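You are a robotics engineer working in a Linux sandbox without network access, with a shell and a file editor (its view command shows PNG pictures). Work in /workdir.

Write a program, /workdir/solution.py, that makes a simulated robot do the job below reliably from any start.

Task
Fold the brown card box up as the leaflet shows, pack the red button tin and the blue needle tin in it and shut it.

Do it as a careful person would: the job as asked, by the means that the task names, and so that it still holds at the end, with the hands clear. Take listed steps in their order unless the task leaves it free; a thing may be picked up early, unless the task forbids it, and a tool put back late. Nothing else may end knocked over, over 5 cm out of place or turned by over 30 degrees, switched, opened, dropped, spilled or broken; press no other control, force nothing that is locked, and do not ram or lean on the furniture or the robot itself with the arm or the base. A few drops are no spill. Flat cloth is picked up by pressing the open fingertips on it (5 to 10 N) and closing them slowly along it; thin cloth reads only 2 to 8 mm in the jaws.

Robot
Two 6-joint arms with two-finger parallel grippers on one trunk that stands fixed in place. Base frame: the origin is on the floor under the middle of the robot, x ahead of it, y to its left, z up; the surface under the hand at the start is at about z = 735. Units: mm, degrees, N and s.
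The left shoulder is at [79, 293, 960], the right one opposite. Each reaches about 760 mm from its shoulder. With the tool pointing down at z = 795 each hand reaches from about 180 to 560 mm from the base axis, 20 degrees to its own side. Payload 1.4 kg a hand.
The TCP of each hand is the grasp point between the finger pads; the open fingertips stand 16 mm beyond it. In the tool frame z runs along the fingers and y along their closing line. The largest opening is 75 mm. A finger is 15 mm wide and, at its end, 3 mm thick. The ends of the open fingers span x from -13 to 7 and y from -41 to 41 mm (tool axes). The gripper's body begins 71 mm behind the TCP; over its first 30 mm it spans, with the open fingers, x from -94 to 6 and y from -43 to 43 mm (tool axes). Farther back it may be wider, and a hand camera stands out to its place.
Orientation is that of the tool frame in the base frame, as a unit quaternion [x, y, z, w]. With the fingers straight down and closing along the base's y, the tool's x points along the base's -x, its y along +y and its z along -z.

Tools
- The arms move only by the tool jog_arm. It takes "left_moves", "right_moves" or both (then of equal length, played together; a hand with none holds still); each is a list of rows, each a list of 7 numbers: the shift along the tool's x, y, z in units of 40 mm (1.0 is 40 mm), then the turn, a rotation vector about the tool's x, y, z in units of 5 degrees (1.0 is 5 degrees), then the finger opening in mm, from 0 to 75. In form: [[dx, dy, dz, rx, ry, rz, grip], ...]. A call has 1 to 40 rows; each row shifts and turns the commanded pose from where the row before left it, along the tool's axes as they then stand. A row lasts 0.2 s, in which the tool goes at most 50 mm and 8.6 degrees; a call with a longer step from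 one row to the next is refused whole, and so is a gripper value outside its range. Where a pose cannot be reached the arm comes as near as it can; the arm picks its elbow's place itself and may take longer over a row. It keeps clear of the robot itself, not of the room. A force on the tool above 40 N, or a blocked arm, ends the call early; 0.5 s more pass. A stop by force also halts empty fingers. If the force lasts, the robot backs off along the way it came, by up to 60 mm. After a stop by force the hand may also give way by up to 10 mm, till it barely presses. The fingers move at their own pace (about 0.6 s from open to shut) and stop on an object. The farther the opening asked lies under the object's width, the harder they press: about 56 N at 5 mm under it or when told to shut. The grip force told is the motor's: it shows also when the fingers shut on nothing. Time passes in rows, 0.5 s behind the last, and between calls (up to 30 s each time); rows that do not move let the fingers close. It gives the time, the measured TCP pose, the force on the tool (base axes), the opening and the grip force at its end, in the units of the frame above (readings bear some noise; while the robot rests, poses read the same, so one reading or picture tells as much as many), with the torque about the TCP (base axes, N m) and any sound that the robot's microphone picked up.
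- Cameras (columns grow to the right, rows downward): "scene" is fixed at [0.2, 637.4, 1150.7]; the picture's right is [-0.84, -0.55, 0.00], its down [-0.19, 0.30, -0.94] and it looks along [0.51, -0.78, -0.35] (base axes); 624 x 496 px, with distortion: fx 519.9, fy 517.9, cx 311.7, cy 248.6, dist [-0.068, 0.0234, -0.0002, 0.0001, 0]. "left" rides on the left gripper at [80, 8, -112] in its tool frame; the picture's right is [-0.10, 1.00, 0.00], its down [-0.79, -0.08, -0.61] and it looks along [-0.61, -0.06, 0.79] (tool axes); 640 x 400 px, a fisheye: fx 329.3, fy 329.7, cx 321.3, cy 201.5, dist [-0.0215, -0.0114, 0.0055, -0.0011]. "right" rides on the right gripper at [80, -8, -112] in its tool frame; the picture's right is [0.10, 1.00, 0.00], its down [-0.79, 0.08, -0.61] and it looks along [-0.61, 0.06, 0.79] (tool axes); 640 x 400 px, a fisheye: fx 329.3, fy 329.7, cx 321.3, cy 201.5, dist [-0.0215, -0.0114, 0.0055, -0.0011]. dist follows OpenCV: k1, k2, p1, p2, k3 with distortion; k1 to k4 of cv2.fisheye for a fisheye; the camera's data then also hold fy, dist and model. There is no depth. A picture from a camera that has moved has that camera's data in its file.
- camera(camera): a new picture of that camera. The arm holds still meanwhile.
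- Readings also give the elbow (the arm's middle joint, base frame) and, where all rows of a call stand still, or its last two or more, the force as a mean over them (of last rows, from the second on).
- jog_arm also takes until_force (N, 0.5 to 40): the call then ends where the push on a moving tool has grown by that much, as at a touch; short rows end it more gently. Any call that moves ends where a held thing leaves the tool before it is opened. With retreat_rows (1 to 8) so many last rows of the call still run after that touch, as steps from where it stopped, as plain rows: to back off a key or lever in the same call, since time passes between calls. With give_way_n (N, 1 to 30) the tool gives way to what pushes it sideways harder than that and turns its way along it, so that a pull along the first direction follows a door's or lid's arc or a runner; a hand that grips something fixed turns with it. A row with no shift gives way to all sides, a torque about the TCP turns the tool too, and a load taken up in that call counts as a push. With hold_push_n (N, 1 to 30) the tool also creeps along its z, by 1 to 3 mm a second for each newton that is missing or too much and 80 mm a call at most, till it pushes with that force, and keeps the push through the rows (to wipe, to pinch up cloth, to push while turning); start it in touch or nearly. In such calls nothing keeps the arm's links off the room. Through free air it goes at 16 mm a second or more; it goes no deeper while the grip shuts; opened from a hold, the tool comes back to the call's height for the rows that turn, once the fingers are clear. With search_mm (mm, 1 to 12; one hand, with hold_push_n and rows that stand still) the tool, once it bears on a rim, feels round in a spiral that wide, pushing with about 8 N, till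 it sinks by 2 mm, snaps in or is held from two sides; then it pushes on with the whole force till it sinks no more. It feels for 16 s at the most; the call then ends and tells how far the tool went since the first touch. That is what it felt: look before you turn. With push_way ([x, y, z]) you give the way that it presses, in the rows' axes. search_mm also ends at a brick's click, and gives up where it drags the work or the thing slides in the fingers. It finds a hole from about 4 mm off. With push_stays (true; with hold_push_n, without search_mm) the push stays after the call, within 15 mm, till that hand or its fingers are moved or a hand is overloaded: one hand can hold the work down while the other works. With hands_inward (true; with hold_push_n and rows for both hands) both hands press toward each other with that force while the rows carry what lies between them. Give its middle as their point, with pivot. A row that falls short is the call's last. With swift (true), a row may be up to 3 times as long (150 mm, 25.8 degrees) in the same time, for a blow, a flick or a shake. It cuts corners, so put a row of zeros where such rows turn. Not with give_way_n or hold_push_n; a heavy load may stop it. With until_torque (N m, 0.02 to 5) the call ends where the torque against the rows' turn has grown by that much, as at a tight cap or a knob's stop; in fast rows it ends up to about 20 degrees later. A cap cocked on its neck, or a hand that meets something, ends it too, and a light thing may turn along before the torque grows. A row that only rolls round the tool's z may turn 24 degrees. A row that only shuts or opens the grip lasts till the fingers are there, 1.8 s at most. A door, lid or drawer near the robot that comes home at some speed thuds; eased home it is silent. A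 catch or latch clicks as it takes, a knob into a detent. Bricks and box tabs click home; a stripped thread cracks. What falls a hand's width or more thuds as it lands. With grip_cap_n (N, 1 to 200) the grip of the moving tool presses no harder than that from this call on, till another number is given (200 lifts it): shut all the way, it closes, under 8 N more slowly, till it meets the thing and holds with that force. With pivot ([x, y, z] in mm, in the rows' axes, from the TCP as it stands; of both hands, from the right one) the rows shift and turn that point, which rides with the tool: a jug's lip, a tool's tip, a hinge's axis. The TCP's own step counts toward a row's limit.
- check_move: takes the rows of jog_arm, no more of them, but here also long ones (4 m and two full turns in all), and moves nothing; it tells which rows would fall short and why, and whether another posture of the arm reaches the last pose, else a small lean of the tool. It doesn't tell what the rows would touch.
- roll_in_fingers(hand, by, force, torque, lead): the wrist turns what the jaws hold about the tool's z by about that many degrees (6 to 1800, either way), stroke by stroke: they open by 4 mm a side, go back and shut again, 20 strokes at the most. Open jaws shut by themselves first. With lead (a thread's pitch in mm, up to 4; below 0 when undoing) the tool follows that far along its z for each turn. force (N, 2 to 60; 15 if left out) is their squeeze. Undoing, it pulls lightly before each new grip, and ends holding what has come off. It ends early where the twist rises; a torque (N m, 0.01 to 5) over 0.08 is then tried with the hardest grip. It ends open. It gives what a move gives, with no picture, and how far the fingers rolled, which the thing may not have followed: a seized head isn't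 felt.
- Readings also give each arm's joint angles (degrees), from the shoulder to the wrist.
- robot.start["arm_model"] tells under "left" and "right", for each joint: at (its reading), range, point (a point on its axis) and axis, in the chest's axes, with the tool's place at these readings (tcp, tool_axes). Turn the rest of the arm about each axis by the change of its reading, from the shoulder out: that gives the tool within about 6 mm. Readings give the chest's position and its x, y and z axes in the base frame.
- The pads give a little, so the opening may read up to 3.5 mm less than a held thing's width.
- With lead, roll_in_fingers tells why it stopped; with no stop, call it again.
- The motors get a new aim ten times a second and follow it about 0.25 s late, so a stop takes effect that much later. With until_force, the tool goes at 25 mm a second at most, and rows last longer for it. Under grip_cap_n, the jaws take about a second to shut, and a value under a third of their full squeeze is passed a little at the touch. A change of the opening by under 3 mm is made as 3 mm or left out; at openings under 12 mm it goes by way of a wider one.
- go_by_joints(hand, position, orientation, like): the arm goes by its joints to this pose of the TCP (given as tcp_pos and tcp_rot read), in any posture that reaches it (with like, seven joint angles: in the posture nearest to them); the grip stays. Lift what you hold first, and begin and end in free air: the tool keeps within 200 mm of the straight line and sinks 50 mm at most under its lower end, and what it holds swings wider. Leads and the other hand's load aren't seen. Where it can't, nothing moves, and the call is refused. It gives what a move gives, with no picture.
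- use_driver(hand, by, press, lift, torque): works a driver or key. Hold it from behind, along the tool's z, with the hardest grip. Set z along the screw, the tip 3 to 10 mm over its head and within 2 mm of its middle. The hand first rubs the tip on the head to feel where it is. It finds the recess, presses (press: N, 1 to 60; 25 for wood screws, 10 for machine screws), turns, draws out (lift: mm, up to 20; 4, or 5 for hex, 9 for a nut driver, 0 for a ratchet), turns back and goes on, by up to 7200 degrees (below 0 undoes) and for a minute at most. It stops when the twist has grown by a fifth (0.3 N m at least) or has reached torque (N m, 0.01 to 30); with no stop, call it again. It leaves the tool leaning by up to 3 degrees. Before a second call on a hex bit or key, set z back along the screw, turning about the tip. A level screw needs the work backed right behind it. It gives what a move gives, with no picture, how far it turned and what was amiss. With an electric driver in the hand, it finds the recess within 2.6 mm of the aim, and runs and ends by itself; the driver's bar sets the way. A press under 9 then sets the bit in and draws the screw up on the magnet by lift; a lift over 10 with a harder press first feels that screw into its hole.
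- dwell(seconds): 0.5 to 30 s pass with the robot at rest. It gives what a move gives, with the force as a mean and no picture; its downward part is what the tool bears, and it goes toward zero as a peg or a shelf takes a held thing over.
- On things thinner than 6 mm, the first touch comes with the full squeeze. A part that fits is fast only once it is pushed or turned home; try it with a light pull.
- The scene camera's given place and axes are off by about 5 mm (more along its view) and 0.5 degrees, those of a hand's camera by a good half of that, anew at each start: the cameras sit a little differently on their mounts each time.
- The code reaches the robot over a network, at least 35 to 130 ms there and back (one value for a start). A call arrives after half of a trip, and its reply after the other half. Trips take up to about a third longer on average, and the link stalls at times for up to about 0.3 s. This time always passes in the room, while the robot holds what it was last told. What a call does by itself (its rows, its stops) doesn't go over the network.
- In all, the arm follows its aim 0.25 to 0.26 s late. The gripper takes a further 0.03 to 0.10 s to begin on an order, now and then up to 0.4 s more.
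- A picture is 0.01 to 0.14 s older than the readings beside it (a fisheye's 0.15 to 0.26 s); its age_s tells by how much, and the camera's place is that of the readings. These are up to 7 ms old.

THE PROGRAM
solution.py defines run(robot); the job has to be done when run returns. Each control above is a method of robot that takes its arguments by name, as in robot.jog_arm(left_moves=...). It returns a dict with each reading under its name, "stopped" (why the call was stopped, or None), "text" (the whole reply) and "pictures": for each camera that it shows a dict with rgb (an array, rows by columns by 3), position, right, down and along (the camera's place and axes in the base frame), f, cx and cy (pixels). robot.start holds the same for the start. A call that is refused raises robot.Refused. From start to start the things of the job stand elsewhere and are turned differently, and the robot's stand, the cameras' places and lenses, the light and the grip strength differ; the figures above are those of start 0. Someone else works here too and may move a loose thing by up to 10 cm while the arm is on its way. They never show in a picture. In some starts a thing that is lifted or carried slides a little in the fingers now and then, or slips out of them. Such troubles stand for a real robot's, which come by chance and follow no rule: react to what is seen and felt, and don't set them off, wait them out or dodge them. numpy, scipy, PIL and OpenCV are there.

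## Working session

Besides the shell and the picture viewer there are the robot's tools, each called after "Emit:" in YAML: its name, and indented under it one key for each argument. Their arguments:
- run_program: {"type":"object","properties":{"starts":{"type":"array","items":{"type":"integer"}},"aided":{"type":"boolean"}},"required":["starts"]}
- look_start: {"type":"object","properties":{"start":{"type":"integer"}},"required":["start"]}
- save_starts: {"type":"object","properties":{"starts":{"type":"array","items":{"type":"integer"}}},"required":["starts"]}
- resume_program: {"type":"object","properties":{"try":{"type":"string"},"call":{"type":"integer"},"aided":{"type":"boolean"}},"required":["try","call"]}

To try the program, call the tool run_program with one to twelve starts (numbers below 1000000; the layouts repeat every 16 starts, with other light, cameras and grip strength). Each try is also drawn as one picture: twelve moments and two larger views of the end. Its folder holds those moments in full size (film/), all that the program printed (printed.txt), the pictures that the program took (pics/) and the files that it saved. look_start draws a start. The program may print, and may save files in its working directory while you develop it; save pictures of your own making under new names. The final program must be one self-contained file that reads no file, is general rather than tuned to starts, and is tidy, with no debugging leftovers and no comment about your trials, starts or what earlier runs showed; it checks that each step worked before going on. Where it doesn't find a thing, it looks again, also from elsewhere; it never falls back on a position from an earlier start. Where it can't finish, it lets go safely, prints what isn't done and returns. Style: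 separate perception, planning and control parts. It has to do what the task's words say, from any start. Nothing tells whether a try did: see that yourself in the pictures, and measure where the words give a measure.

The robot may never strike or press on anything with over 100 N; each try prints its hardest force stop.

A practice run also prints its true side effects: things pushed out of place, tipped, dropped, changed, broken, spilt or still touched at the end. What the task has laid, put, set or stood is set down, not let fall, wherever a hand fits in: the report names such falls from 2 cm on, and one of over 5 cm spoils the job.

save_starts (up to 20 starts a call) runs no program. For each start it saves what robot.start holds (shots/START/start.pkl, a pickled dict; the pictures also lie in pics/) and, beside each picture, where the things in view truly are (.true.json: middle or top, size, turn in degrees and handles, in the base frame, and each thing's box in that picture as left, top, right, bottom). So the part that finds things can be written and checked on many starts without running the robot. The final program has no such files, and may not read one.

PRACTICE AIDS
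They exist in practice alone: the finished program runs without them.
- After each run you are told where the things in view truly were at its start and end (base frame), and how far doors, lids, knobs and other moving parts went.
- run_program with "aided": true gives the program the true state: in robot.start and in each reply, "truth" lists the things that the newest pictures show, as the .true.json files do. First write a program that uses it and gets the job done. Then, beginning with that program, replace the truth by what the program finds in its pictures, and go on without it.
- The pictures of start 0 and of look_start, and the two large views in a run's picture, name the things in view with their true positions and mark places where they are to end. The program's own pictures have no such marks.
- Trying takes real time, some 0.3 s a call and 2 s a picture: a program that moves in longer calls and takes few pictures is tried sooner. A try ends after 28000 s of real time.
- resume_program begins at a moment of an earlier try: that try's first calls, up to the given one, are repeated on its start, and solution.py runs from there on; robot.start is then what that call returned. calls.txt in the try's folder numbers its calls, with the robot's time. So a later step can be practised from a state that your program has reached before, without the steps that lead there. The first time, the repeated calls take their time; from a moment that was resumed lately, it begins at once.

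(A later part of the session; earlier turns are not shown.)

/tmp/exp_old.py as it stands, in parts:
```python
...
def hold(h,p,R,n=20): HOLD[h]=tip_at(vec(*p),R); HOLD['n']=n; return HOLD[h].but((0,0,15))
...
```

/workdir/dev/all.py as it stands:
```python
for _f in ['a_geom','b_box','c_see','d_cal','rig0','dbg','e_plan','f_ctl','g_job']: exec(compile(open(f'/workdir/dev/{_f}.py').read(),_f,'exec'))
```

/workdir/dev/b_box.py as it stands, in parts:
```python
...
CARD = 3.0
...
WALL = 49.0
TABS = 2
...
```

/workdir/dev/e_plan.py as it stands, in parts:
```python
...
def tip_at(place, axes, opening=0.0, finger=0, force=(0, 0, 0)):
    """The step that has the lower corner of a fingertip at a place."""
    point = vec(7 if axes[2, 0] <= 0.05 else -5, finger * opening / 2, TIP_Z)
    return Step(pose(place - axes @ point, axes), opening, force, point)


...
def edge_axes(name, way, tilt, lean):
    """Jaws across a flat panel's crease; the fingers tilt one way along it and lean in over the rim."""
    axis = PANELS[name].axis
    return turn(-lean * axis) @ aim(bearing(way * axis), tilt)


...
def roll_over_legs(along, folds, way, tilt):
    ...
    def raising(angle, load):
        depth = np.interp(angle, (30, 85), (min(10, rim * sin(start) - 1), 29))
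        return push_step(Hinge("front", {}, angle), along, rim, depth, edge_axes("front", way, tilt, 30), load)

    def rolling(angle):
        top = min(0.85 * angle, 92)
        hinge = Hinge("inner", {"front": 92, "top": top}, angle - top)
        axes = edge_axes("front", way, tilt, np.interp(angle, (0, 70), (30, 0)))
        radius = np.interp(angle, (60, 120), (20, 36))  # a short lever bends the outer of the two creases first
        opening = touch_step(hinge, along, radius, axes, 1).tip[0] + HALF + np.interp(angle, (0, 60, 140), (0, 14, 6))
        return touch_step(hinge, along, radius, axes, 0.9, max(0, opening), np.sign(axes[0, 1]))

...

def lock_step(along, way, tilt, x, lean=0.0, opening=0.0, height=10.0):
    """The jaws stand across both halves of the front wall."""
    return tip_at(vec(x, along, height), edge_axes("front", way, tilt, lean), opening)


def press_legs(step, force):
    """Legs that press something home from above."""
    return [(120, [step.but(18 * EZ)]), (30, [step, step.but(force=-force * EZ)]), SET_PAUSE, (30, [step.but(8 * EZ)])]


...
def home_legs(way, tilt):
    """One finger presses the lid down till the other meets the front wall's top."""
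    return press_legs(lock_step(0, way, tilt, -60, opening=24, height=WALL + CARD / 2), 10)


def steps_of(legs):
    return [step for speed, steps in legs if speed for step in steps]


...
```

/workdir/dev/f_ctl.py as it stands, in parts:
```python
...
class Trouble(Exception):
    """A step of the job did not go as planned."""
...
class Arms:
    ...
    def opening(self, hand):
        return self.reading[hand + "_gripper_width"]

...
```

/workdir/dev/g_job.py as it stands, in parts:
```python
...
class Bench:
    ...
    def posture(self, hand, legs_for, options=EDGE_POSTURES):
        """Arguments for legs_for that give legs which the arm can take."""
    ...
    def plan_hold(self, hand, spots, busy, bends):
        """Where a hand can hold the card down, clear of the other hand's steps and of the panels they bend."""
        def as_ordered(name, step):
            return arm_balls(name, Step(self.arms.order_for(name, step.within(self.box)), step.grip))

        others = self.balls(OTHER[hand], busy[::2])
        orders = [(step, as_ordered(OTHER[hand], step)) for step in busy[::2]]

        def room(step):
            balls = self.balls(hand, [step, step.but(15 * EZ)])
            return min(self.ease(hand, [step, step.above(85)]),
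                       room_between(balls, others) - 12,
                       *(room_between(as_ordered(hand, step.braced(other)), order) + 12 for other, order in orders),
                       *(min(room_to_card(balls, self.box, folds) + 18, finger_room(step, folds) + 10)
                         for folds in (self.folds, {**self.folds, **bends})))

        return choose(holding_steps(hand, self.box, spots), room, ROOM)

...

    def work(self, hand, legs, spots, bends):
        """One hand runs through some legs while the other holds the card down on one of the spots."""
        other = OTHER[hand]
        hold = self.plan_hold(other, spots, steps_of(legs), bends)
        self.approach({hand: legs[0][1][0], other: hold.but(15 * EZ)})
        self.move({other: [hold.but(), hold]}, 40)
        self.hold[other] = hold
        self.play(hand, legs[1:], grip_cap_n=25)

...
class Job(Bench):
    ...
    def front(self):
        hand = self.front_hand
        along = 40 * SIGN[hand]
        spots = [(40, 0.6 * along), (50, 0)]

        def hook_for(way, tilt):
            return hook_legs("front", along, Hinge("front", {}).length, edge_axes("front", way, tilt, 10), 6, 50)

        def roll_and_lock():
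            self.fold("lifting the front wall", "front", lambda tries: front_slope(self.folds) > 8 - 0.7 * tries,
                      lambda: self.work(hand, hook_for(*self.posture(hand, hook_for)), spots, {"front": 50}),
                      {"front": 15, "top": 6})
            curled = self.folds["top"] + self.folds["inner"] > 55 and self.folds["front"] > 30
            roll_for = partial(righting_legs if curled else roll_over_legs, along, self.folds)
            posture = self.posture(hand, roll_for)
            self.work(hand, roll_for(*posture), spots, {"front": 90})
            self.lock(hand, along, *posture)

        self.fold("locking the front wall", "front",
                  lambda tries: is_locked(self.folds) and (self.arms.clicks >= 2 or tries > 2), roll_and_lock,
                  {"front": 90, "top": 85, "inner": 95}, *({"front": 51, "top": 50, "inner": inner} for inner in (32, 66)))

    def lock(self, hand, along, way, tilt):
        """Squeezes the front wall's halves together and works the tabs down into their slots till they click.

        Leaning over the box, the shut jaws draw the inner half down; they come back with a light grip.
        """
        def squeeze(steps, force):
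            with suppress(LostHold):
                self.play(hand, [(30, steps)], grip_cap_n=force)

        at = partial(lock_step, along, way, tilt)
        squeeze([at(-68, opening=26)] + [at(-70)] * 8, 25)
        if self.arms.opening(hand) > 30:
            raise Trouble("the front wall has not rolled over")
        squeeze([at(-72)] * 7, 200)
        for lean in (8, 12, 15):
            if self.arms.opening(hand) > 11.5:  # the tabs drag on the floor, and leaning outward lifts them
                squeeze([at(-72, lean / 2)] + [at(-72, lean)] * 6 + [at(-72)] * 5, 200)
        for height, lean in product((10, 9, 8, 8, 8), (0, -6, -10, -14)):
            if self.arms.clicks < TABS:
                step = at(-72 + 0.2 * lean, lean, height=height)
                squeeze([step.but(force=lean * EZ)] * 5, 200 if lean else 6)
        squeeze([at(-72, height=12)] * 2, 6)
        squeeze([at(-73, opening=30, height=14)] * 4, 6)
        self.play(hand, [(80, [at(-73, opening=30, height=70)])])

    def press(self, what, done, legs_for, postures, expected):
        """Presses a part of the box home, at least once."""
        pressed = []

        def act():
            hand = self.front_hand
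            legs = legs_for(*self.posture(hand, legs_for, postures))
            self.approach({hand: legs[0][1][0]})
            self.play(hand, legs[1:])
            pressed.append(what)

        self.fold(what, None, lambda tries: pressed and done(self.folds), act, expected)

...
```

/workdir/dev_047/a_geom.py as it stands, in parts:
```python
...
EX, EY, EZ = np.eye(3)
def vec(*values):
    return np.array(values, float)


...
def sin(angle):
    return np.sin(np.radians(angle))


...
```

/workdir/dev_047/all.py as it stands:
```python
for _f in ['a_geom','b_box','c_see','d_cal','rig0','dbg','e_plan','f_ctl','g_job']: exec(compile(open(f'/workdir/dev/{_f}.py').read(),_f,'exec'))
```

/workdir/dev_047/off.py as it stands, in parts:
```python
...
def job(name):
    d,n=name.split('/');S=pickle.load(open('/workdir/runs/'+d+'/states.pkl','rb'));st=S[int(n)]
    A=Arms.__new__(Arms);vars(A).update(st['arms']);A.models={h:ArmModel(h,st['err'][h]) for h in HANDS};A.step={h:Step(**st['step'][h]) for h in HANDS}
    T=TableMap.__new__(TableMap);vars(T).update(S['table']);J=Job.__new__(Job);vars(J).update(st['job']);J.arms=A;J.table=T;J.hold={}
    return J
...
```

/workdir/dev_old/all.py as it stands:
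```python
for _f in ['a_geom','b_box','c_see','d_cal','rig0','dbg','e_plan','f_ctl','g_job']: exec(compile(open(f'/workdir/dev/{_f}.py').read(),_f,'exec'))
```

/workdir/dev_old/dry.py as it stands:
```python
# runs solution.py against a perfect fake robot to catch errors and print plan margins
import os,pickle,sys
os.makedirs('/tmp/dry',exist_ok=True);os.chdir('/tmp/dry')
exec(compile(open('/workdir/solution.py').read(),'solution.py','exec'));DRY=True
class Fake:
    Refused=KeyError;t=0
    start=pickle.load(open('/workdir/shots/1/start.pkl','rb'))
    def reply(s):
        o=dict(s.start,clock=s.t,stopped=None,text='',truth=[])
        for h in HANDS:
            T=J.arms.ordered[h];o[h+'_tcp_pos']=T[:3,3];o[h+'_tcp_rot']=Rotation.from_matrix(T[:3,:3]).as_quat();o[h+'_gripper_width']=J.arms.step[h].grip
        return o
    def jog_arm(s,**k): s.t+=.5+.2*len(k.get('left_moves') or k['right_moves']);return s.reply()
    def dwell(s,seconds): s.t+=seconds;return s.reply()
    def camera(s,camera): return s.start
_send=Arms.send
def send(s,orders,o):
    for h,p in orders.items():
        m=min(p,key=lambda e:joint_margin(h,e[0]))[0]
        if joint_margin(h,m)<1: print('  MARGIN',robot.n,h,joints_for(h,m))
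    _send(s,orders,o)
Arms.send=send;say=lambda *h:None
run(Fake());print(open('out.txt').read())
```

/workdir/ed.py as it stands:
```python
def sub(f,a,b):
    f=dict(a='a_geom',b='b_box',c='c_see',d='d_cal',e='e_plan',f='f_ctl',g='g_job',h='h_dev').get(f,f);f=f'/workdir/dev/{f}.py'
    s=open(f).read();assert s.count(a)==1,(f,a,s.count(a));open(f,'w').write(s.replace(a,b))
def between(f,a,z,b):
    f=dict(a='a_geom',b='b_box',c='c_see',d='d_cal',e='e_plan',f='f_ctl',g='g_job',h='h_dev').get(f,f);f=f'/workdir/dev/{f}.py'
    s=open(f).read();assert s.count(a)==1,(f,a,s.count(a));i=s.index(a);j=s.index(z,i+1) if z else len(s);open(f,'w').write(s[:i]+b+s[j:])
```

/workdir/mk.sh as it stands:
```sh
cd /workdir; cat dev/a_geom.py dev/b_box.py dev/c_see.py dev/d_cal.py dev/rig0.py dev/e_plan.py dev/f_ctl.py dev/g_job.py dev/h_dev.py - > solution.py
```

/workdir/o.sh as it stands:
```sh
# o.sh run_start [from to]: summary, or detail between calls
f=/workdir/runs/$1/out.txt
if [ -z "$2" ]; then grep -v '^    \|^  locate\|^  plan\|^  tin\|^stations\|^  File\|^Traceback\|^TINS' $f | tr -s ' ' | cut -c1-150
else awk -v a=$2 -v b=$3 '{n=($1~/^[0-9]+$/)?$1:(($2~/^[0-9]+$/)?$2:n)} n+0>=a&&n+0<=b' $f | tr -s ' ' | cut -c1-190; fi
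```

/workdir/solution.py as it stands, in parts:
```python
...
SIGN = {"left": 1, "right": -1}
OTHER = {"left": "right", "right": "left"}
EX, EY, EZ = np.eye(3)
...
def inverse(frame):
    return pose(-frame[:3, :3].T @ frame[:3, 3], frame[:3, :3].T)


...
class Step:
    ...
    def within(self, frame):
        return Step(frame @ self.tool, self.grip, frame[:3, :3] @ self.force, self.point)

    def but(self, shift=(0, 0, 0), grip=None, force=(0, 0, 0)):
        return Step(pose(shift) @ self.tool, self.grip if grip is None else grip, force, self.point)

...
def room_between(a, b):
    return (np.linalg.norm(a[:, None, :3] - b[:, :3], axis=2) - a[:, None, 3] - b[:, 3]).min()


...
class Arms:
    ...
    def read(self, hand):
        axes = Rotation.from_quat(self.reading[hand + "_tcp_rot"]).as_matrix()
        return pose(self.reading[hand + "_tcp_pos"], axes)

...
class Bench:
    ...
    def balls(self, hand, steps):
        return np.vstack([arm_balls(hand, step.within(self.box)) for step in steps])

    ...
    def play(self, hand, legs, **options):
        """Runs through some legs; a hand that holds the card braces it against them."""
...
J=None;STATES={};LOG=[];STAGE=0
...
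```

```bash
cd /workdir && sh o.sh 052_start3 254 400; tail -5 runs/052_start3/out.txt | cut -c1-200
```

```text
 255 l [-175.9 39.4 18.5] e[-0.2 -0.6 1.1] F[-5 -1 1] <449 -21 736 y-55 t0> front=16 lbe=76 lfe=75 ls=81 rbe=77 rfe=77 rs=84
 256 l [-164.3 40. 44. ] e[-3.4 -0. -2.9] F[-5 1 -1] front=27 inner=3 top=3
 257 l [-133.6 39.9 67.5] e[ 2.2 -0.1 2.1] F[-5 -1 2] front=45 inner=8 lfe=77 ls=80 rfe=81 top=9
 258 l [-102.3 41.2 78.3] e[3.1 1.2 3.8] F[-4 -2 1] front=67 inner=6 lfe=84 rfe=86 top=7
 259 l [-72.6 42.1 79.8] e[4.8 2.1 4.5] F[-5 -2 1] front=89 lfe=89 rfe=90
 260 l [-53.7 41.4 78.1] e[9.8 1.4 4.2] F[-8 -1 2] front=91 inner=13 lfe=95 rfe=101 top=26
 261 l [-44.7 41.4 72.1] e[11. 1.4 3.6] F[-3 -1 4] lfe=98 rfe=104 top=42
 262 l [-39.9 41.1 62.1] e[7.9 1.1 0.5] F[-6 -1 3] inner=20 ls=83 rfe=96 top=55
 263 l [-38.6 40.8 52. ] e[1.3 0.8 0.9] F[-2 0 6] inner=30 ls=84 top=61
 264 l [-42. 40.5 39.5] e[-5.7 0.5 1.9] F[-1 0 6] w48.4/0.2N inner=67 lfe=94 rfe=94 top=50
 265 l [-46.3 40.7 27.5] e[-6.2 0.7 1.8] F[0 1 7] front=89 inner=88 lfe=91 rfe=91 top=47
 266 l [-48.5 41.1 23.1] e[-4. 1.1 1.8] F[2 0 6] w40.9/1.2N inner=93 lfe=89 rfe=89
 267 l [-72.7 40.6 13.1] e[-2.7 0.6 3.1] F[-5 -1 6] w8.8/14.7N inner=121 ls=88 rs=88 top=58
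 268 l [-72.8 40.5 13.1] e[-0.8 0.5 3.1] F[3 1 8] w8.5/34.9N 
 269 l [-72.8 40.5 13.1] e[-0.8 0.5 3.1] F[3 2 7] w8.5/35.5N 
 270 l [-73.7 39.6 12.7] e[-0.5 -0.4 2.7] F[-10 0 10] w9.7/43.5N <449 -22 737 y-56 t0> inner=118 top=61
 271 l [-73.9 39.6 13.7] e[ 0.1 -0.4 3.7] F[-11 -1 14] w11.7/53.1N <449 -22 737 y-56 t1> inner=113 top=67
 272 l [-74.9 39.5 12.1] e[-0.1 -0.5 2.1] F[-11 0 16] w14.6/54.0N <450 -22 737 y-56 t0> inner=107 top=73
 273 l [-71.7 40.4 7.1] e[ 0.3 0.4 -1.9] F[2 1 0] w8.6/31.2N <450 -22 736 y-56 t0> inner=116 top=64
 274 l [-72.1 38.5 9. ] e[ 1.1 -1.5 -0. ] F[-6 0 5] w9.2/54.0N <450 -22 738 y-56 t1> inner=114 top=66
 275 l [-72. 38.6 13.2] e[ 2. -1.4 4.2] F[-12 -2 15] w10.1/54.0N <450 -22 741 y-56 t3> back=3 inner=112 top=68
 276 l [-72.8 39. 12.1] e[ 2. -1. 3.1] F[-11 -2 17] w13.0/54.1N <451 -22 741 y-56 t3> inner=104 top=76
 277 l [-71. 39.3 5.5] e[ 1. -0.7 -2.5] F[ 1 -1 0] w9.2/6.7N <451 -22 737 y-56 t0> back=0 inner=110 top=70
 278 l [-71.1 37.7 8.2] e[ 2.1 -2.3 0.2] F[-8 -2 5] w9.0/54.2N <451 -22 739 y-56 t2> back=2 inner=108 top=72
 279 l [-70.9 37.7 12.1] e[ 3.1 -2.3 4.1] F[-11 -2 14] w9.7/54.6N <452 -22 741 y-56 t4> back=4
 280 l [-72. 38. 11.7] e[ 2.8 -2. 3.7] F[-12 -2 17] w13.0/54.1N <452 -23 741 y-57 t4> inner=106 top=74
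!! 281 ['stopped in row 4 (left hand): the held thing left the tool; the commanded pose is now the measured one']
 282 l [-70.2 39.3 10.4] e[ 3. -0.7 2.4] F[-7 -1 5] w8.6/53.8N <452 -22 740 y-57 t2> inner=108 top=72
 283 l [-69.9 38.5 13.1] e[ 4.1 -1.5 5.1] F[-11 -1 13] w9.5/53.9N <453 -22 742 y-57 t4> inner=106 top=74
 284 l [-70.9 39. 13.6] e[ 3.9 -1. 5.6] F[-12 -3 18] w12.1/54.1N <453 -23 743 y-57 t5> inner=104 top=76
 285 l [-70.6 38.7 7.7] e[ 1.4 -1.3 -0.3] F[5 2 1] w9.2/7.8N <452 -23 737 y-55 t0> back=0 inner=110 top=70
 286 l [-70.1 37.2 10.5] e[ 3.1 -2.8 2.5] F[-8 -1 6] w8.6/54.3N <453 -22 740 y-55 t2> back=2 inner=107 rs=89 top=73
 287 l [-69.3 38.1 13.3] e[ 4.7 -1.9 5.3] F[-11 -2 14] w9.5/54.0N <454 -23 742 y-56 t4> inner=105 top=75
 288 l [-70. 38.2 13.9] e[ 4.8 -1.8 5.9] F[-11 -2 18] w11.7/53.9N <455 -23 742 y-56 t4> back=4 inner=102 top=79
!! 289 ['heard: click, click']
 289 l [-69.9 38.6 10.3] e[ 2.1 -1.4 -1.7] F[ 3 -1 0] w8.8/45.7N <453 -23 738 y-55 t1> back=1
 290 l [-70.3 38.9 14. ] e[ 2.7 -1.1 0. ] F[ 4 1 -2] <452 -23 737 y-55 t0> top=76
 291 l [-71.8 38.1 70.2] e[ 1.2 -1.9 0.2] F[ 0 0 -2] 
!! 289 ['heard: click, click']
     289 l [-69.9 38.6 10.3] e[ 2.1 -1.4 -1.7] F[ 3 -1 0] w8.8/45.7N <453 -23 738 y-55 t1> back=1
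     290 l [-70.3 38.9 14. ] e[ 2.7 -1.1 0. ] F[ 4 1 -2] <452 -23 737 y-55 t0> top=76
     291 l [-71.8 38.1 70.2] e[ 1.2 -1.9 0.2] F[ 0 0 -2] 
real 104 cpu 1
```

```bash
cd /workdir && for r in 048_start3 048_start4 048_start9 048_start11 047_start0 047_start7; do echo == $r; awk '/click/{exit} {print}' runs/$r/out.txt | grep -v LOOK | grep -o '^ *[0-9]* [lr] \| [lr]s=[0-9]*\| front=[0-9]*' | tr -d '\n' | sed 's/ *[0-9]* [lr]  */ /g' | tr -s ' ' | cut -c1-900; echo; done
```

```text
== 048_start3
 ls=32 ls=10 ls=136 ls=138 ls=140 ls=143 ls=145 ls=146 ls=90 rs=32 rs=10 rs=138 rs=140 rs=142 rs=145 rs=147 rs=150 rs=155 rs=159 rs=95 rs=92 rs=89 ls=91 ls=85 ls=89 ls=85 rs=92 rs=87 ls=90 front=5 ls=85 front=44 ls=82 rs=83 front=16 front=87 ls=79 ls=85 rs=85 front=90 ls=88 rs=88 front=89 front=52 front=76 front=87 ls=92 rs=92 front=90 front=88 front=52 ls=90 front=77 front=52 front=80 front=86 ls=92 front=91 front=88 front=52 ls=90 front=77 front=52 rs=89 front=81 front=77 ls=91 rs=91 front=86 front=91 front=88 front=52 ls=90

== 048_start4
 ls=31 ls=10 ls=136 ls=139 ls=141 ls=145 ls=147 ls=148 ls=152 ls=94 ls=87 rs=34 rs=11 rs=137 rs=139 rs=141 rs=143 rs=146 rs=148 rs=152 rs=158 rs=95 ls=90 rs=92 rs=89 ls=92 ls=88 ls=90 ls=92 ls=88 rs=92 rs=87 ls=90 front=4 ls=87 front=39 ls=83 rs=83 front=15 front=88 ls=80 rs=81 ls=90 rs=90 front=90 

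== 048_start9
 ls=8 ls=136 ls=137 ls=140 ls=143 ls=146 ls=149 ls=153 ls=158 ls=160 ls=95 ls=106 ls=96 ls=95 rs=9 rs=136 rs=138 rs=141 rs=144 rs=146 rs=148 rs=151 rs=157 rs=159 rs=95 ls=90 rs=92 rs=89 ls=92 ls=89 ls=92 ls=89 rs=92 rs=88 front=40 ls=84 rs=84 front=14 front=88 ls=81 rs=81 ls=90 rs=90 front=90 

== 048_start11
 ls=6 ls=137 ls=139 ls=141 ls=144 ls=147 ls=149 ls=154 ls=159 ls=95 rs=8 rs=136 rs=138 rs=141 rs=143 rs=146 rs=148 rs=150 rs=155 rs=94 ls=91 rs=88 ls=92 ls=88 ls=92 ls=89 rs=92 rs=88 front=42 ls=84 rs=84 front=16 front=88 ls=81 rs=81 ls=90 rs=90 front=90 

== 047_start0
 ls=33 ls=11 ls=137 ls=139 ls=141 ls=144 ls=145 ls=147 ls=149 ls=153 ls=93 rs=34 rs=11 rs=137 rs=139 rs=141 rs=143 rs=146 rs=149 rs=154 rs=158 rs=160 rs=95 ls=90 rs=92 rs=89 ls=92 ls=87 ls=90 ls=92 ls=87 rs=92 rs=87 ls=90 front=33 ls=85 rs=85 front=9 front=87 ls=80 rs=82 ls=90 rs=90 front=89 

== 047_start7
 ls=34 ls=12 ls=138 ls=139 ls=142 ls=144 ls=146 ls=150 ls=154 ls=159 ls=95 rs=35 rs=12 rs=135 rs=137 rs=140 rs=143 rs=145 rs=147 rs=91 ls=90 rs=86 ls=92 ls=88 ls=92 ls=88 rs=91 rs=85 ls=90 front=5 ls=85 front=45 ls=81 rs=83 front=17 front=88 ls=79 rs=81 front=86 ls=90 rs=90 front=90 
```

```bash
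cd /workdir && sh mk.sh <<'E'
RESUME='052_start3/268'
def main():
    hand=J.front_hand; along=40*SIGN[hand]
    at=partial(lock_step,along,1,15)
    def squeeze(steps, force):
        with suppress(LostHold): J.play(hand, [(30, steps)], grip_cap_n=force)
    print([(l,round(room_between(J.balls(hand,[at(-72,l,height=28)]),J.balls(OTHER[hand],[J.hold[OTHER[hand]]])))) for l in (0,-10,-14,-18,-22)])
    for k in range(3):
        h=27
        squeeze([at(-71,opening=18,height=13 if k==0 else h)]*3+[at(-71,opening=18,height=h+3)],25)
        squeeze([at(-72,height=h)]*6,200)
        for lean in (-6,-10,-14,-18):
            if J.arms.clicks<2: squeeze([at(-72+0.2*lean,lean,height=h).but(force=0.8*lean*EZ)]*4,200)
        if J.arms.clicks>=2: break
        squeeze([at(-75,-18,opening=22,height=h)]*3,25)
    squeeze([at(-73, opening=30, height=h)] * 4, 6)
    J.play(hand, [(80, [at(-73, opening=30, height=70)])])
E
python3 -c "import ast;ast.parse(open('solution.py').read())"
```

```text
(no output)
```

Emit:
resume_program:
  try: "052_start3"
  call: 268
  aided: true

```text
start 3: the program ran to its end; ended at 471 s after 0 calls; force stops 0; side effects: kit box is still touched; kit box front is still touched; kit box inner is still touched; picture: runs/053_start3/film.png
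truly, at the start (base frame, mm): brown card box middle [453.0, -28.0, 736.0], turned -121.0 degrees; red button tin middle [614.0, 155.0, 744.0], turned -143.0 degrees; brown card box inside top [454.0, -29.0, 738.0], turned -121.0 degrees; blue needle tin middle [301.0, -177.0, 744.0], turned -105.0 degrees; brown card box right front ear middle [313.0, -61.0, 736.0], turned to -0.0 degrees (shut 90.0, open 0.0); brown card box right side middle [401.0, -114.0, 736.0], turned to -0.0 degrees (shut 90.0, open 0.0); brown card box front wall middle [366.0, 25.0, 736.0], turned to -0.0 degrees (shut 90.0, open 0.0); brown card box wall top middle [342.0, 39.0, 736.0], turned to -0.0 degrees (shut 90.0, open 0.0); brown card box inner wall middle [318.0, 53.0, 736.0], turned to 0.0 degrees (shut 90.0, open 0.0); brown card box right back ear middle [487.0, -166.0, 736.0], turned to 0.0 degrees (shut 90.0, open 0.0); brown card box back wall middle [539.0, -80.0, 736.0], turned to -0.0 degrees (shut 90.0, open 0.0); brown card box left front ear middle [417.0, 112.0, 736.0], turned to -0.0 degrees (shut 90.0, open 0.0); brown card box left side middle [505.0, 59.0, 736.0], turned to -0.0 degrees (shut 90.0, open 0.0); brown card box right lid wing middle [578.0, -209.0, 736.0], turned to 0.0 degrees (shut 90.0, open 0.0); brown card box left back ear middle [591.0, 7.0, 736.0], turned to 0.0 degrees (shut 90.0, open 0.0); brown card box lid middle [622.0, -129.0, 736.0], turned to 0.0 degrees (shut 90.0, open 0.0)
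truly, at the end (base frame, mm): brown card box middle [449.0, -21.0, 736.0], turned -145.0 degrees; red button tin middle [553.0, 291.0, 744.0], turned -53.0 degrees; brown card box inside top [450.0, -23.0, 738.0], turned -145.0 degrees; blue needle tin middle [258.0, -262.0, 744.0], turned -105.0 degrees; brown card box left front ear middle [447.0, 66.0, 762.0], turned to 90.0 degrees (shut 90.0, open 0.0); brown card box inner wall middle [409.0, 36.0, 765.0], turned to 120.6 degrees (shut 90.0, open 0.0); brown card box front wall middle [406.0, 41.0, 761.0], turned to 90.5 degrees (shut 90.0, open 0.0); brown card box back wall middle [506.0, -105.0, 737.0], turned to 0.0 degrees (shut 90.0, open 0.0); brown card box wall top middle [407.0, 39.0, 787.0], turned to 58.8 degrees (shut 90.0, open 0.0); brown card box right back ear middle [452.0, -116.0, 762.0], turned to 76.0 degrees (shut 90.0, open 0.0); brown card box left back ear middle [536.0, -58.0, 762.0], turned to 76.1 degrees (shut 90.0, open 0.0); brown card box left side middle [513.0, 22.0, 761.0], turned to 87.9 degrees (shut 90.0, open 0.0); brown card box right front ear middle [368.0, 12.0, 762.0], turned to 90.0 degrees (shut 90.0, open 0.0); brown card box right side middle [385.0, -65.0, 761.0], turned to 87.8 degrees (shut 90.0, open 0.0); brown card box lid middle [561.0, -184.0, 737.0], turned to -0.0 degrees (shut 90.0, open 0.0); brown card box right lid wing middle [488.0, -238.0, 737.0], turned to 0.2 degrees (shut 90.0, open 0.0)
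truly, parts that move: brown card box right front ear turns from 90 (shut) to 0 (open) degrees: -0 at the start, -0 to 104.2 on the way, 90 at the end; brown card box right side turns from 90 (shut) to 0 (open) degrees: -0 at the start, -0 to 87.8 on the way, 87.8 at the end; brown card box front wall turns from 90 (shut) to 0 (open) degrees: -0 at the start, -0 to 91.6 on the way, 90.5 at the end; brown card box wall top turns from 90 (shut) to 0 (open) degrees: -0 at the start, -0 to 61.1 on the way, 58.8 at the end; brown card box inner wall turns from 90 (shut) to 0 (open) degrees: 0 at the start, 0 to 120.9 on the way, 120.6 at the end; brown card box right back ear turns from 90 (shut) to 0 (open) degrees: 0 at the start, 0 to 77.4 on the way, 76 at the end; brown card box back wall turns from 90 (shut) to 0 (open) degrees: -0 at the start, -0 to -0 on the way, 0 at the end; brown card box left front ear turns from 90 (shut) to 0 (open) degrees: -0 at the start, -0 to 98.2 on the way, 90 at the end
```

```bash
cd /workdir && cat runs/053_start3/out.txt | tr -s ' ' | cut -c1-200
```

```text
Traceback (most recent call last):
 File "solution.py", line 2056, in run
 main()
 ~~~~^^
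 File "solution.py", line 2067, in main
 print([(l,round(room_between(J.balls(hand,[at(-72,l,height=28)]),J.balls(OTHER[hand],[J.hold[OTHER[hand]]])))) for l in (0,-10,-14,-18,-22)])
 ~~~~~~^^^^^^^^^^^^^
KeyError: 'right'

real 0 cpu 1
```

```bash
cd /workdir && python3 - <<'E'
s=open('solution.py').read()
s=s.replace("    at=partial(lock_step,along,1,15)\n","    at=partial(lock_step,along,1,15);o=OTHER[hand];J.hold[o]=J.arms.step[o].within(inverse(J.frames[o]))\n")
open('solution.py','w').write(s)
E
```

```text
(no output)
```

Emit:
resume_program:
  try: "052_start3"
  call: 268
  aided: true

```text
start 3: the program ran to its end; ended at 492 s after 14 calls; force stops 0; side effects: kit box is still touched; picture: runs/054_start3/film.png
truly, at the start (base frame, mm): brown card box middle [453.0, -28.0, 736.0], turned -121.0 degrees; red button tin middle [614.0, 155.0, 744.0], turned -143.0 degrees; brown card box inside top [454.0, -29.0, 738.0], turned -121.0 degrees; blue needle tin middle [301.0, -177.0, 744.0], turned -105.0 degrees; brown card box right front ear middle [313.0, -61.0, 736.0], turned to -0.0 degrees (shut 90.0, open 0.0); brown card box right side middle [401.0, -114.0, 736.0], turned to -0.0 degrees (shut 90.0, open 0.0); brown card box front wall middle [366.0, 25.0, 736.0], turned to -0.0 degrees (shut 90.0, open 0.0); brown card box wall top middle [342.0, 39.0, 736.0], turned to -0.0 degrees (shut 90.0, open 0.0); brown card box inner wall middle [318.0, 53.0, 736.0], turned to 0.0 degrees (shut 90.0, open 0.0); brown card box right back ear middle [487.0, -166.0, 736.0], turned to 0.0 degrees (shut 90.0, open 0.0); brown card box back wall middle [539.0, -80.0, 736.0], turned to -0.0 degrees (shut 90.0, open 0.0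); brown card box left front ear middle [417.0, 112.0, 736.0], turned to -0.0 degrees (shut 90.0, open 0.0); brown card box left side middle [505.0, 59.0, 736.0], turned to -0.0 degrees (shut 90.0, open 0.0); brown card box right lid wing middle [578.0, -209.0, 736.0], turned to 0.0 degrees (shut 90.0, open 0.0); brown card box left back ear middle [591.0, 7.0, 736.0], turned to 0.0 degrees (shut 90.0, open 0.0); brown card box lid middle [622.0, -129.0, 736.0], turned to 0.0 degrees (shut 90.0, open 0.0)
truly, at the end (base frame, mm): brown card box middle [450.0, -23.0, 736.0], turned -146.0 degrees; red button tin middle [553.0, 291.0, 744.0], turned -53.0 degrees; brown card box inside top [451.0, -24.0, 738.0], turned -146.0 degrees; blue needle tin middle [258.0, -262.0, 744.0], turned -105.0 degrees; brown card box back wall middle [507.0, -107.0, 736.0], turned to 0.0 degrees (shut 90.0, open 0.0); brown card box wall top middle [409.0, 38.0, 786.0], turned to 77.5 degrees (shut 90.0, open 0.0); brown card box right back ear middle [453.0, -117.0, 762.0], turned to 75.9 degrees (shut 90.0, open 0.0); brown card box left back ear middle [537.0, -61.0, 762.0], turned to 76.1 degrees (shut 90.0, open 0.0); brown card box inner wall middle [412.0, 35.0, 763.0], turned to 101.5 degrees (shut 90.0, open 0.0); brown card box front wall middle [408.0, 41.0, 761.0], turned to 89.6 degrees (shut 90.0, open 0.0); brown card box right side middle [387.0, -66.0, 761.0], turned to 88.7 degrees (shut 90.0, open 0.0); brown card box left side middle [514.0, 20.0, 761.0], turned to 88.7 degrees (shut 90.0, open 0.0); brown card box right front ear middle [370.0, 12.0, 762.0], turned to 89.6 degrees (shut 90.0, open 0.0); brown card box lid middle [561.0, -186.0, 736.0], turned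 to -0.0 degrees (shut 90.0, open 0.0); brown card box right lid wing middle [487.0, -240.0, 737.0], turned to 0.2 degrees (shut 90.0, open 0.0); brown card box left lid wing middle [638.0, -138.0, 737.0], turned to 0.0 degrees (shut 90.0, open 0.0)
truly, parts that move: brown card box right front ear turns from 90 (shut) to 0 (open) degrees: -0 at the start, -0 to 90 on the way, 89.6 at the end; brown card box right side turns from 90 (shut) to 0 (open) degrees: -0 at the start, -0 to 88.7 on the way, 88.7 at the end; brown card box front wall turns from 90 (shut) to 0 (open) degrees: -0 at the start, -0 to 90.6 on the way, 89.6 at the end; brown card box wall top turns from 90 (shut) to 0 (open) degrees: -0 at the start, -0 to 79.3 on the way, 77.5 at the end; brown card box inner wall turns from 90 (shut) to 0 (open) degrees: 0 at the start, 0 to 122.3 on the way, 101.5 at the end; brown card box right back ear turns from 90 (shut) to 0 (open) degrees: 0 at the start, 0 to 76 on the way, 75.9 at the end; brown card box back wall turns from 90 (shut) to 0 (open) degrees: -0 at the start, -0 to 2.2 on the way, 0 at the end; brown card box left front ear turns from 90 (shut) to 0 (open) degrees: -0 at the start, -0 to -0 on the way, -0 at the end
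```

```bash
cd /workdir && cat runs/054_start3/out.txt | tr -s ' ' | cut -c1-200
```

```text
[(0, 66), (-10, 38), (-14, 26), (-18, 14), (-22, 32)]
 269 l [-68.8 40.5 25.4] e[ 2.2 0.5 -4.6] F[ 1 1 -3] <449 -22 736 y-55 t0> front=89 inner=112 lbe=76 ls=88 rbe=76 rfe=90 rs=88 top=50
 270 l [-72.5 39.9 25. ] e[-0.5 -0.1 -2. ] F[1 0 1] w8.1/45.9N inner=122 top=57
 271 l [-72.5 39.3 28. ] e[ 0.7 -0.7 1. ] F[-8 -1 5] w8.8/50.2N <449 -22 739 y-55 t2> back=2 inner=119 top=60
 272 l [-72.7 39.1 28.8] e[ 1.3 -0.9 1.8] F[-10 0 10] w10.1/53.3N <449 -22 739 y-56 t2> inner=115 top=65
 273 l [-73.4 39.2 28. ] e[ 1.4 -0.8 1. ] F[-9 -1 11] w12.1/53.8N inner=109 top=72
 274 l [-73.8 39.6 27.1] e[ 1.8 -0.4 0.1] F[-11 -1 12] w14.0/54.3N <450 -22 739 y-56 t2> inner=104 top=77
 275 l [-73.5 39. 27.7] e[ 1.5 -1. 0.7] F[-4 -2 1] <450 -22 736 y-56 t0> inner=107 top=62
 276 l [-68. 41.4 28.4] e[ 3. 1.4 -1.6] F[ 7 2 -4] inner=104 top=57
 277 l [-71.4 40.6 27.4] e[0.6 0.6 0.4] F[6 2 2] w8.3/54.0N inner=117 top=62
 278 l [-71.2 39.1 28.5] e[ 2. -0.9 1.5] F[-8 -1 5] w9.2/54.1N <450 -22 737 y-56 t1> inner=114 top=66
 279 l [-71.8 39.2 27.8] e[ 2.2 -0.8 0.8] F[-9 -2 8] w10.4/54.2N <450 -23 738 y-56 t1> inner=108 top=72
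!! 280 ['heard: click, click']
 280 l [-72.3 39.1 27.1] e[ 2.5 -0.9 0.1] F[-10 -2 9] w12.2/54.5N <450 -23 737 y-56 t1> inner=101 top=79
 281 l [-74.6 39.8 24.7] e[-1.6 -0.2 -2.3] F[ 3 2 -1] <450 -23 736 y-56 t0> back=0 top=78
 282 l [-74.7 39.7 68.4] e[-1.7 -0.3 -1.6] F[-1 -1 -2] 
real 42 cpu 1
```

```bash
cd /workdir
python3 - <<'E'
exec(open('/workdir/ed.py').read())
between('g','    def lock(self, hand','    def press(self, what','''    def lock(self, hand, jaws):
        """Squeezes the front wall's halves together and works the tabs down into their slots till they click.

        Leaning over the box, the shut jaws draw the inner half down; leaning out, they ease tabs that drag on the floor.
        """
        def squeeze(steps, force):
            with suppress(LostHold):
                self.play(hand, [(30, steps)], grip_cap_n=force)

        for height, first in ((10, 0), (27, 6), (27, 6), (27, 9)):
            at = partial(jaws, height)
            squeeze([at(first, 26 - first)] + [at(first)] * 8, 25)
            if self.arms.opening(hand) > 30:
                raise Trouble("the front wall has not rolled over")
            squeeze([at(first)] * 7, 200)
            for lean in (first + 8, first + 12):
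                if self.arms.opening(hand) > 11.5 + first / 4:
                    squeeze([at(lean - 4)] + [at(lean)] * 6 + [at(first)] * 5, 200)
            for lean in (-6, -10, -14, -17):
                if self.arms.clicks < TABS:
                    squeeze([at(lean + 2)] + [at(lean)] * 5, 200)
            squeeze([at(0, 26).but(-5 * EX)] * 5, 25)
            if self.arms.clicks >= TABS:
                break
        self.play(hand, [(80, [jaws(70, 0, 30).but(-5 * EX)])])

''')
between('e','def lock_step','def press_legs','''def lock_step(along, way, tilt, height, lean, opening=0.0):
    """The jaws stand across both halves of the front wall; leaning over the box, they also hold it down."""
    place = vec(-71.5 + 0.2 * min(lean, 0) + 0.14 * opening, along, height)
    return tip_at(place, edge_axes("front", way, tilt, lean), opening, force=0.9 * min(lean, 0) * EZ)


''')
sub('e','lock_step(0, way, tilt, -60, opening=24, height=WALL + CARD / 2), 10)','tip_at(vec(-60, 0, WALL + CARD / 2), edge_axes("front", way, tilt, 0), 24), 10)')
sub('g','''            self.work(hand, roll_for(*posture), spots, {"front": 90})
            self.lock(hand, along, *posture)
''','''            jaws = partial(lock_step, along, *posture)
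            self.work(hand, roll_for(*posture), spots, {"front": 90}, [jaws(27, -14)])
            self.lock(hand, jaws)
''')
sub('g','''    def work(self, hand, legs, spots, bends):
        """One hand runs through some legs while the other holds the card down on one of the spots."""
        other = OTHER[hand]
        hold = self.plan_hold(other, spots, steps_of(legs), bends)''','''    def work(self, hand, legs, spots, bends, later=()):
        """One hand runs through some legs while the other holds the card down on a spot that also suits later steps."""
        other = OTHER[hand]
        hold = self.plan_hold(other, spots, [*steps_of(legs)[::2], *later], bends)''')
sub('g','others = self.balls(OTHER[hand], busy[::2])','others = self.balls(OTHER[hand], busy)')
sub('g','for step in busy[::2]]','for step in busy]')
sub('g','self.arms.clicks >= 2 or','self.arms.clicks >= TABS or')
sub('e','(min(10, rim * sin(start) - 1), 29))','(min(10, rim * sin(start) - 1), 24))')
sub('e','''np.interp(angle, (60, 120), (20, 36))  # a short lever bends the outer of the two creases first''','''np.interp(angle, (65, 120), (26, 36))''')
E
cat dev/off.py; cat > /tmp/t.py <<'E'
exec(open('/workdir/dev/off.py').read())
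for r in ['048_start3/248','048_start4/226','048_start9/255','048_start11/248','048_start3/271']:
    J=job(r);hand=J.front_hand;along=40*SIGN[hand]
    f=partial(righting_legs if r.endswith('271') else roll_over_legs,along,J.folds);p=J.posture(hand,f)
    for spots in ([(40,0.6*along),(50,0)],[(40,0.6*along),(50,0),(58,0)]):
        h=J.plan_hold(OTHER[hand],spots,steps_of(f(*p))[::2]+[lock_step(along,*p,27,-14)],{'front':90})
        print(r,p,[round(room_between(J.balls(hand,[lock_step(along,*p,z,-17)]),J.balls(OTHER[hand],[h]))) for z in (10,27)])
E
python3 /tmp/t.py
```

```text
exec(open('/workdir/dev/all.py').read())
import pickle
np.set_printoptions(precision=1,suppress=True,linewidth=170)
def job(name):
    d,n=name.split('/');S=pickle.load(open('/workdir/runs/'+d+'/states.pkl','rb'));st=S[int(n)]
    A=Arms.__new__(Arms);vars(A).update(st['arms']);A.models={h:ArmModel(h,st['err'][h]) for h in HANDS};A.step={h:Step(**st['step'][h]) for h in HANDS}
    T=TableMap.__new__(TableMap);vars(T).update(S['table']);J=Job.__new__(Job);vars(J).update(st['job']);J.arms=A;J.table=T;J.hold={}
    return J
def logs(d):
    L=pickle.load(open(f'/workdir/runs/{d}/log.pkl','rb'))
    for e in L:
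        V=[]
        for x in e['views']: v=View.__new__(View);vars(v).update(x);v.smooth=cv2.blur(v.rgb,(3,3));v.clear=np.float32(v.clear);V.append(v)
        e['views']=V
    return L
048_start3/248 (1, 15) [50, 62]
048_start3/248 (1, 15) [56, 68]
048_start4/226 (1, 15) [51, 59]
048_start4/226 (1, 15) [38, 39]
048_start9/255 (1, 15) [16, 27]
048_start9/255 (1, 15) [37, 38]
048_start11/248 (1, 15) [18, 29]
048_start11/248 (1, 15) [38, 39]
048_start3/271 (1, 15) [19, 30]
048_start3/271 (1, 15) [19, 30]
```

```bash
cd /workdir && sh mk.sh </dev/null && python3 dev/dry.py 3 2>&1 | tail -3 | cut -c1-200; sh mk.sh <<'E'
RESUME='048_start3/271'
E
```

```text
real 15 cpu 15
```

Emit:
resume_program:
  try: "048_start3"
  call: 271
  aided: true

```text
start 3: the program ran to its end; ended at 1051 s after 284 calls; force stops 0; side effects: none; picture: runs/055_start3/film.png
truly, at the start (base frame, mm): brown card box middle [453.0, -28.0, 736.0], turned -121.0 degrees; red button tin middle [614.0, 155.0, 744.0], turned -143.0 degrees; brown card box inside top [454.0, -29.0, 738.0], turned -121.0 degrees; blue needle tin middle [301.0, -177.0, 744.0], turned -105.0 degrees; brown card box right front ear middle [313.0, -61.0, 736.0], turned to -0.0 degrees (shut 90.0, open 0.0); brown card box right side middle [401.0, -114.0, 736.0], turned to -0.0 degrees (shut 90.0, open 0.0); brown card box front wall middle [366.0, 25.0, 736.0], turned to -0.0 degrees (shut 90.0, open 0.0); brown card box wall top middle [342.0, 39.0, 736.0], turned to -0.0 degrees (shut 90.0, open 0.0); brown card box inner wall middle [318.0, 53.0, 736.0], turned to 0.0 degrees (shut 90.0, open 0.0); brown card box right back ear middle [487.0, -166.0, 736.0], turned to 0.0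 degrees (shut 90.0, open 0.0); brown card box back wall middle [539.0, -80.0, 736.0], turned to -0.0 degrees (shut 90.0, open 0.0); brown card box left front ear middle [417.0, 112.0, 736.0], turned to -0.0 degrees (shut 90.0, open 0.0); brown card box left side middle [505.0, 59.0, 736.0], turned to -0.0 degrees (shut 90.0, open 0.0); brown card box right lid wing middle [578.0, -209.0, 736.0], turned to 0.0 degrees (shut 90.0, open 0.0); brown card box left back ear middle [591.0, 7.0, 736.0], turned to 0.0 degrees (shut 90.0, open 0.0); brown card box lid middle [622.0, -129.0, 736.0], turned to 0.0 degrees (shut 90.0, open 0.0)
truly, at the end (base frame, mm): brown card box middle [404.0, 40.0, 736.0], turned -159.0 degrees; brown card box wall top middle [379.0, 109.0, 786.0], turned to 78.0 degrees (shut 90.0, open 0.0); brown card box lid flap middle [381.0, 101.0, 766.0], turned to 87.2 degrees (shut 90.0, open 0.0); brown card box front wall middle [377.0, 112.0, 761.0], turned to 89.6 degrees (shut 90.0, open 0.0); brown card box inner wall middle [380.0, 105.0, 763.0], turned to 101.0 degrees (shut 90.0, open 0.0); brown card box lid middle [407.0, 33.0, 786.0], turned to 92.5 degrees (shut 90.0, open 0.0); brown card box right back ear middle [384.0, -46.0, 761.0], turned to 89.7 degrees (shut 90.0, open 0.0); brown card box right lid wing middle [338.0, 11.0, 767.0], turned to 88.6 degrees (shut 90.0, open 0.0); brown card box right side middle [333.0, 13.0, 761.0], turned to 89.6 degrees (shut 90.0, open 0.0); brown card box back wall middle [432.0, -33.0, 761.0], turned to 87.4 degrees (shut 90.0, open 0.0); brown card box left lid wing middle [471.0, 61.0, 767.0], turned to 96.7 degrees (shut 90.0, open 0.0); brown card box left side middle [476.0, 67.0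, 761.0], turned to 89.2 degrees (shut 90.0, open 0.0)
truly, parts that move: brown card box right front ear turns from 90 (shut) to 0 (open) degrees: -0 at the start, -0 to 90 on the way, 89.6 at the end; brown card box right side turns from 90 (shut) to 0 (open) degrees: -0 at the start, -0 to 89.6 on the way, 89.6 at the end; brown card box front wall turns from 90 (shut) to 0 (open) degrees: -0 at the start, -0 to 90.6 on the way, 89.6 at the end; brown card box wall top turns from 90 (shut) to 0 (open) degrees: -0 at the start, -0 to 80 on the way, 78 at the end; brown card box inner wall turns from 90 (shut) to 0 (open) degrees: 0 at the start, 0 to 123.2 on the way, 101 at the end; brown card box right back ear turns from 90 (shut) to 0 (open) degrees: 0 at the start, 0 to 161.7 on the way, 89.7 at the end; brown card box back wall turns from 90 (shut) to 0 (open) degrees: -0 at the start, -1 to 90.7 on the way, 87.4 at the end; brown card box left front ear turns from 90 (shut) to 0 (open) degrees: -0 at the start, -0 to 90 on the way, 89.9 at the end
```

```bash
cd /workdir && sh o.sh 055_start3 271 300; sh o.sh 055_start3
```

```text
 locate 275 l [ 1.6 2.6 -2.6 -0.5] 94/124
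 locate 276 r [ 5.9 0.5 -0.2 -0.3] 99/142
 277 r [49.3 -6.6 -3. ] e[-0.7 -6.6 -3. ] F[-1 1 18] <452 -20 736 y-55 t0> front=52 inner=72 lbe=76 lfe=86 ls=88 rbe=74 rfe=86 rs=88 top=40
 278 l [-75.1 39.9 42.9] e[ 2. -0.1 2.9] F[-3 1 5] front=90 lfe=90 rfe=90
 279 l [-75.6 39.4 24.4] e[ 2.1 -0.6 2.4] F[-9 -2 5] <453 -20 736 y-56 t0> inner=90 top=49
 280 l [-72.5 40.2 9.2] e[-1. 0.2 -0.8] F[0 1 0] w8.5/31.9N inner=118 top=61
 281 l [-72.5 40.2 9.2] e[-1. 0.2 -0.8] F[1 0 1] w8.5/31.9N 
 282 l [-72.5 38.6 11.2] e[ 0.2 -1.4 1.2] F[-6 1 6] w9.2/53.7N <453 -20 738 y-56 t1> inner=116 top=64
 283 l [-72.4 38.6 14.4] e[ 1.1 -1.4 4.4] F[-12 0 14] w10.4/54.1N <454 -21 740 y-56 t3> back=3 inner=112 top=67
 284 l [-73.2 38.9 14.4] e[ 1.1 -1.1 4.4] F[-12 -1 16] w13.3/53.9N <454 -21 741 y-56 t3> inner=106 top=74
 285 l [-72.2 39.1 18.2] e[ 2.7 -0.9 8.2] F[-12 0 25] w13.7/54.2N <455 -21 743 y-57 t5> back=5
 286 l [-73.8 38.9 7.7] e[-1. -1.1 -2.3] F[ 5 1 -2] <455 -21 736 y-57 t0> back=0 inner=108 top=71
 287 l [-69.4 38.8 25.1] e[ 2.1 -1.2 -1.9] F[1 0 0] w10.8/24.1N 
 288 l [-70.1 37.9 24.9] e[ 1.4 -2.1 -2.1] F[7 3 0] w10.4/47.7N <455 -20 736 y-56 t0>
 289 l [-71. 35.4 27.3] e[ 1.7 -4.6 0.3] F[-8 -2 4] w9.4/41.8N <455 -20 738 y-56 t1> inner=103 top=78
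!! 290 ['heard: click, click']
 290 l [-71.4 35.3 27.4] e[ 2.1 -4.7 0.4] F[-9 0 7] w10.4/48.0N <455 -20 739 y-56 t2> back=2 inner=100 top=80
 291 l [-73.6 38.1 25. ] e[-0.8 -1.9 -2. ] F[4 1 0] <455 -20 736 y-56 t0> top=78
 292 l [-72.3 38.8 67. ] e[-0. -1.2 -3. ] F[ 0 0 -2] 
LOOK 297 t534 [459 -17 y-56]<455 -20 y-56> q0.77 front=85/90 top=27/78 inner=134/101 lfe=83/90 rfe=84/90
 tin 297 blue [ 495. -103.] y41 fit 0.25 ([258.0, -262.0, 744.0], -105.0, 0)
 tin 297 red [555. 294.] y0 fit 1.02 ([553.0, 291.0, 744.0], -53.0, 0)
!! 290 ['heard: click, click']
LOOK 297 t534 [459 -17 y-56]<455 -20 y-56> q0.77 front=85/90 top=27/78 inner=134/101 lfe=83/90 rfe=84/90
LOOK 309 t565 [459 -17 y-56]<455 -21 y-56> q0.68 top=85/78 inner=95/101 lfe=90/90 rfe=90/90
LOOK 321 t585 [354 -12 y-1]<351 -14 y-1> q0.72 top=85/78 inner=95/101
LOOK 335 t618 [354 -11 y-1]<352 -12 y-1> q0.69 top=85/78 inner=95/101 lbe=96/97
LOOK 349 t654 [355 -14 y-1]<354 -16 y-1> q0.72 top=85/78 inner=95/101 rbe=93/94
LOOK 378 t699 [355 -10 y-1]<356 -15 y0> q0.65 top=85/78 inner=95/101 lw=96/97
LOOK 407 t748 [362 -14 y-1]<360 -16 y-1> q0.67 top=85/78 inner=95/101 rw=99/98
LOOK 419 t773 [402 46 y-68]<397 45 y-68> q0.67 top=85/78 inner=95/101
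LOOK 440 t816 [401 50 y-68]<397 44 y-68> q0.56 top=85/78 inner=95/101 flap=59/61
LOOK 455 t849 [404 47 y-69]<404 42 y-69> q0.57 top=85/78 inner=95/101 back=0/11 lid=11/-2 flap=53/61 rw=90/89
LOOK 469 t892 [405 44 y-69]<404 41 y-69> q0.52 top=85/78 inner=95/101 back=42/42 lid=1/0 flap=59/61
LOOK 474 t906 [409 43 y-70]<404 41 y-69> q0.58 top=85/78 inner=95/101 back=43/42 lid=2/0 rbe=87/94
 carry blue [381.7 32.7 734.5]
 haul [ 262. -262. 765.] [ 294. -205. 765.] [ 309. -137. 765.] [303. -63. 765.] [277. 10. 765.]
LOOK 491 t942 [407 43 y-68]<404 41 y-69> q0.63 top=85/78 inner=95/101 lbe=106/97 rbe=83/94
 carry red [437.8 55.3 734.5]
 haul [553. 292. 765.] [548. 267. 765.] [507. 233. 765.] [446. 205. 765.] [359. 175. 765.]
LOOK 514 t979 [407 44 y-68]<404 41 y-69> q0.63 top=85/78 inner=95/101 lbe=104/97 rbe=83/94
LOOK 543 t1023 [407 44 y-69]<404 40 y-69> q0.88 top=85/78 inner=95/101 back=88/87 lid=90/90 flap=113/89 lbe=104/90 rbe=83/90
LOOK 555 t1051 [410 41 y-69]<404 40 y-69> q0.88 top=85/78 inner=95/101 back=85/87 lid=95/92 lbe=104/90 rbe=83/90
DONE
real 755 cpu 92
```

```bash
cd /workdir && sh o.sh 055_start3 298 308; sh o.sh 048_start4 246 256; cat dev/c_see.py | sed -n '/^def read_box/,$p' | head -80
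```

```text
 locate 301 l [ 1.3 -1.1 0.5 0.3] 81/114
 302 l [-68.3 -1.6 48.2] e[ 1.2 -1.6 -2.3] F[-3 -1 18] back=0
 304 l [-69.7 0.1 56. ] e[-0.2 0.1 -2.5] F[ 5 1 -1] <455 -21 737 y-56 t0>
 locate 249 l [ 0.6 -0.6 -0.9 0. ] 81/125
 250 l [-67.6 -1. 48.5] e[ 1.9 -1. -2. ] F[ 3 3 18] <447 -2 737 y-57 t0> inner=92 top=88
 252 l [-69.2 -0.3 57.5] e[ 0.3 -0.3 -1. ] F[ 1 0 -2] 
```

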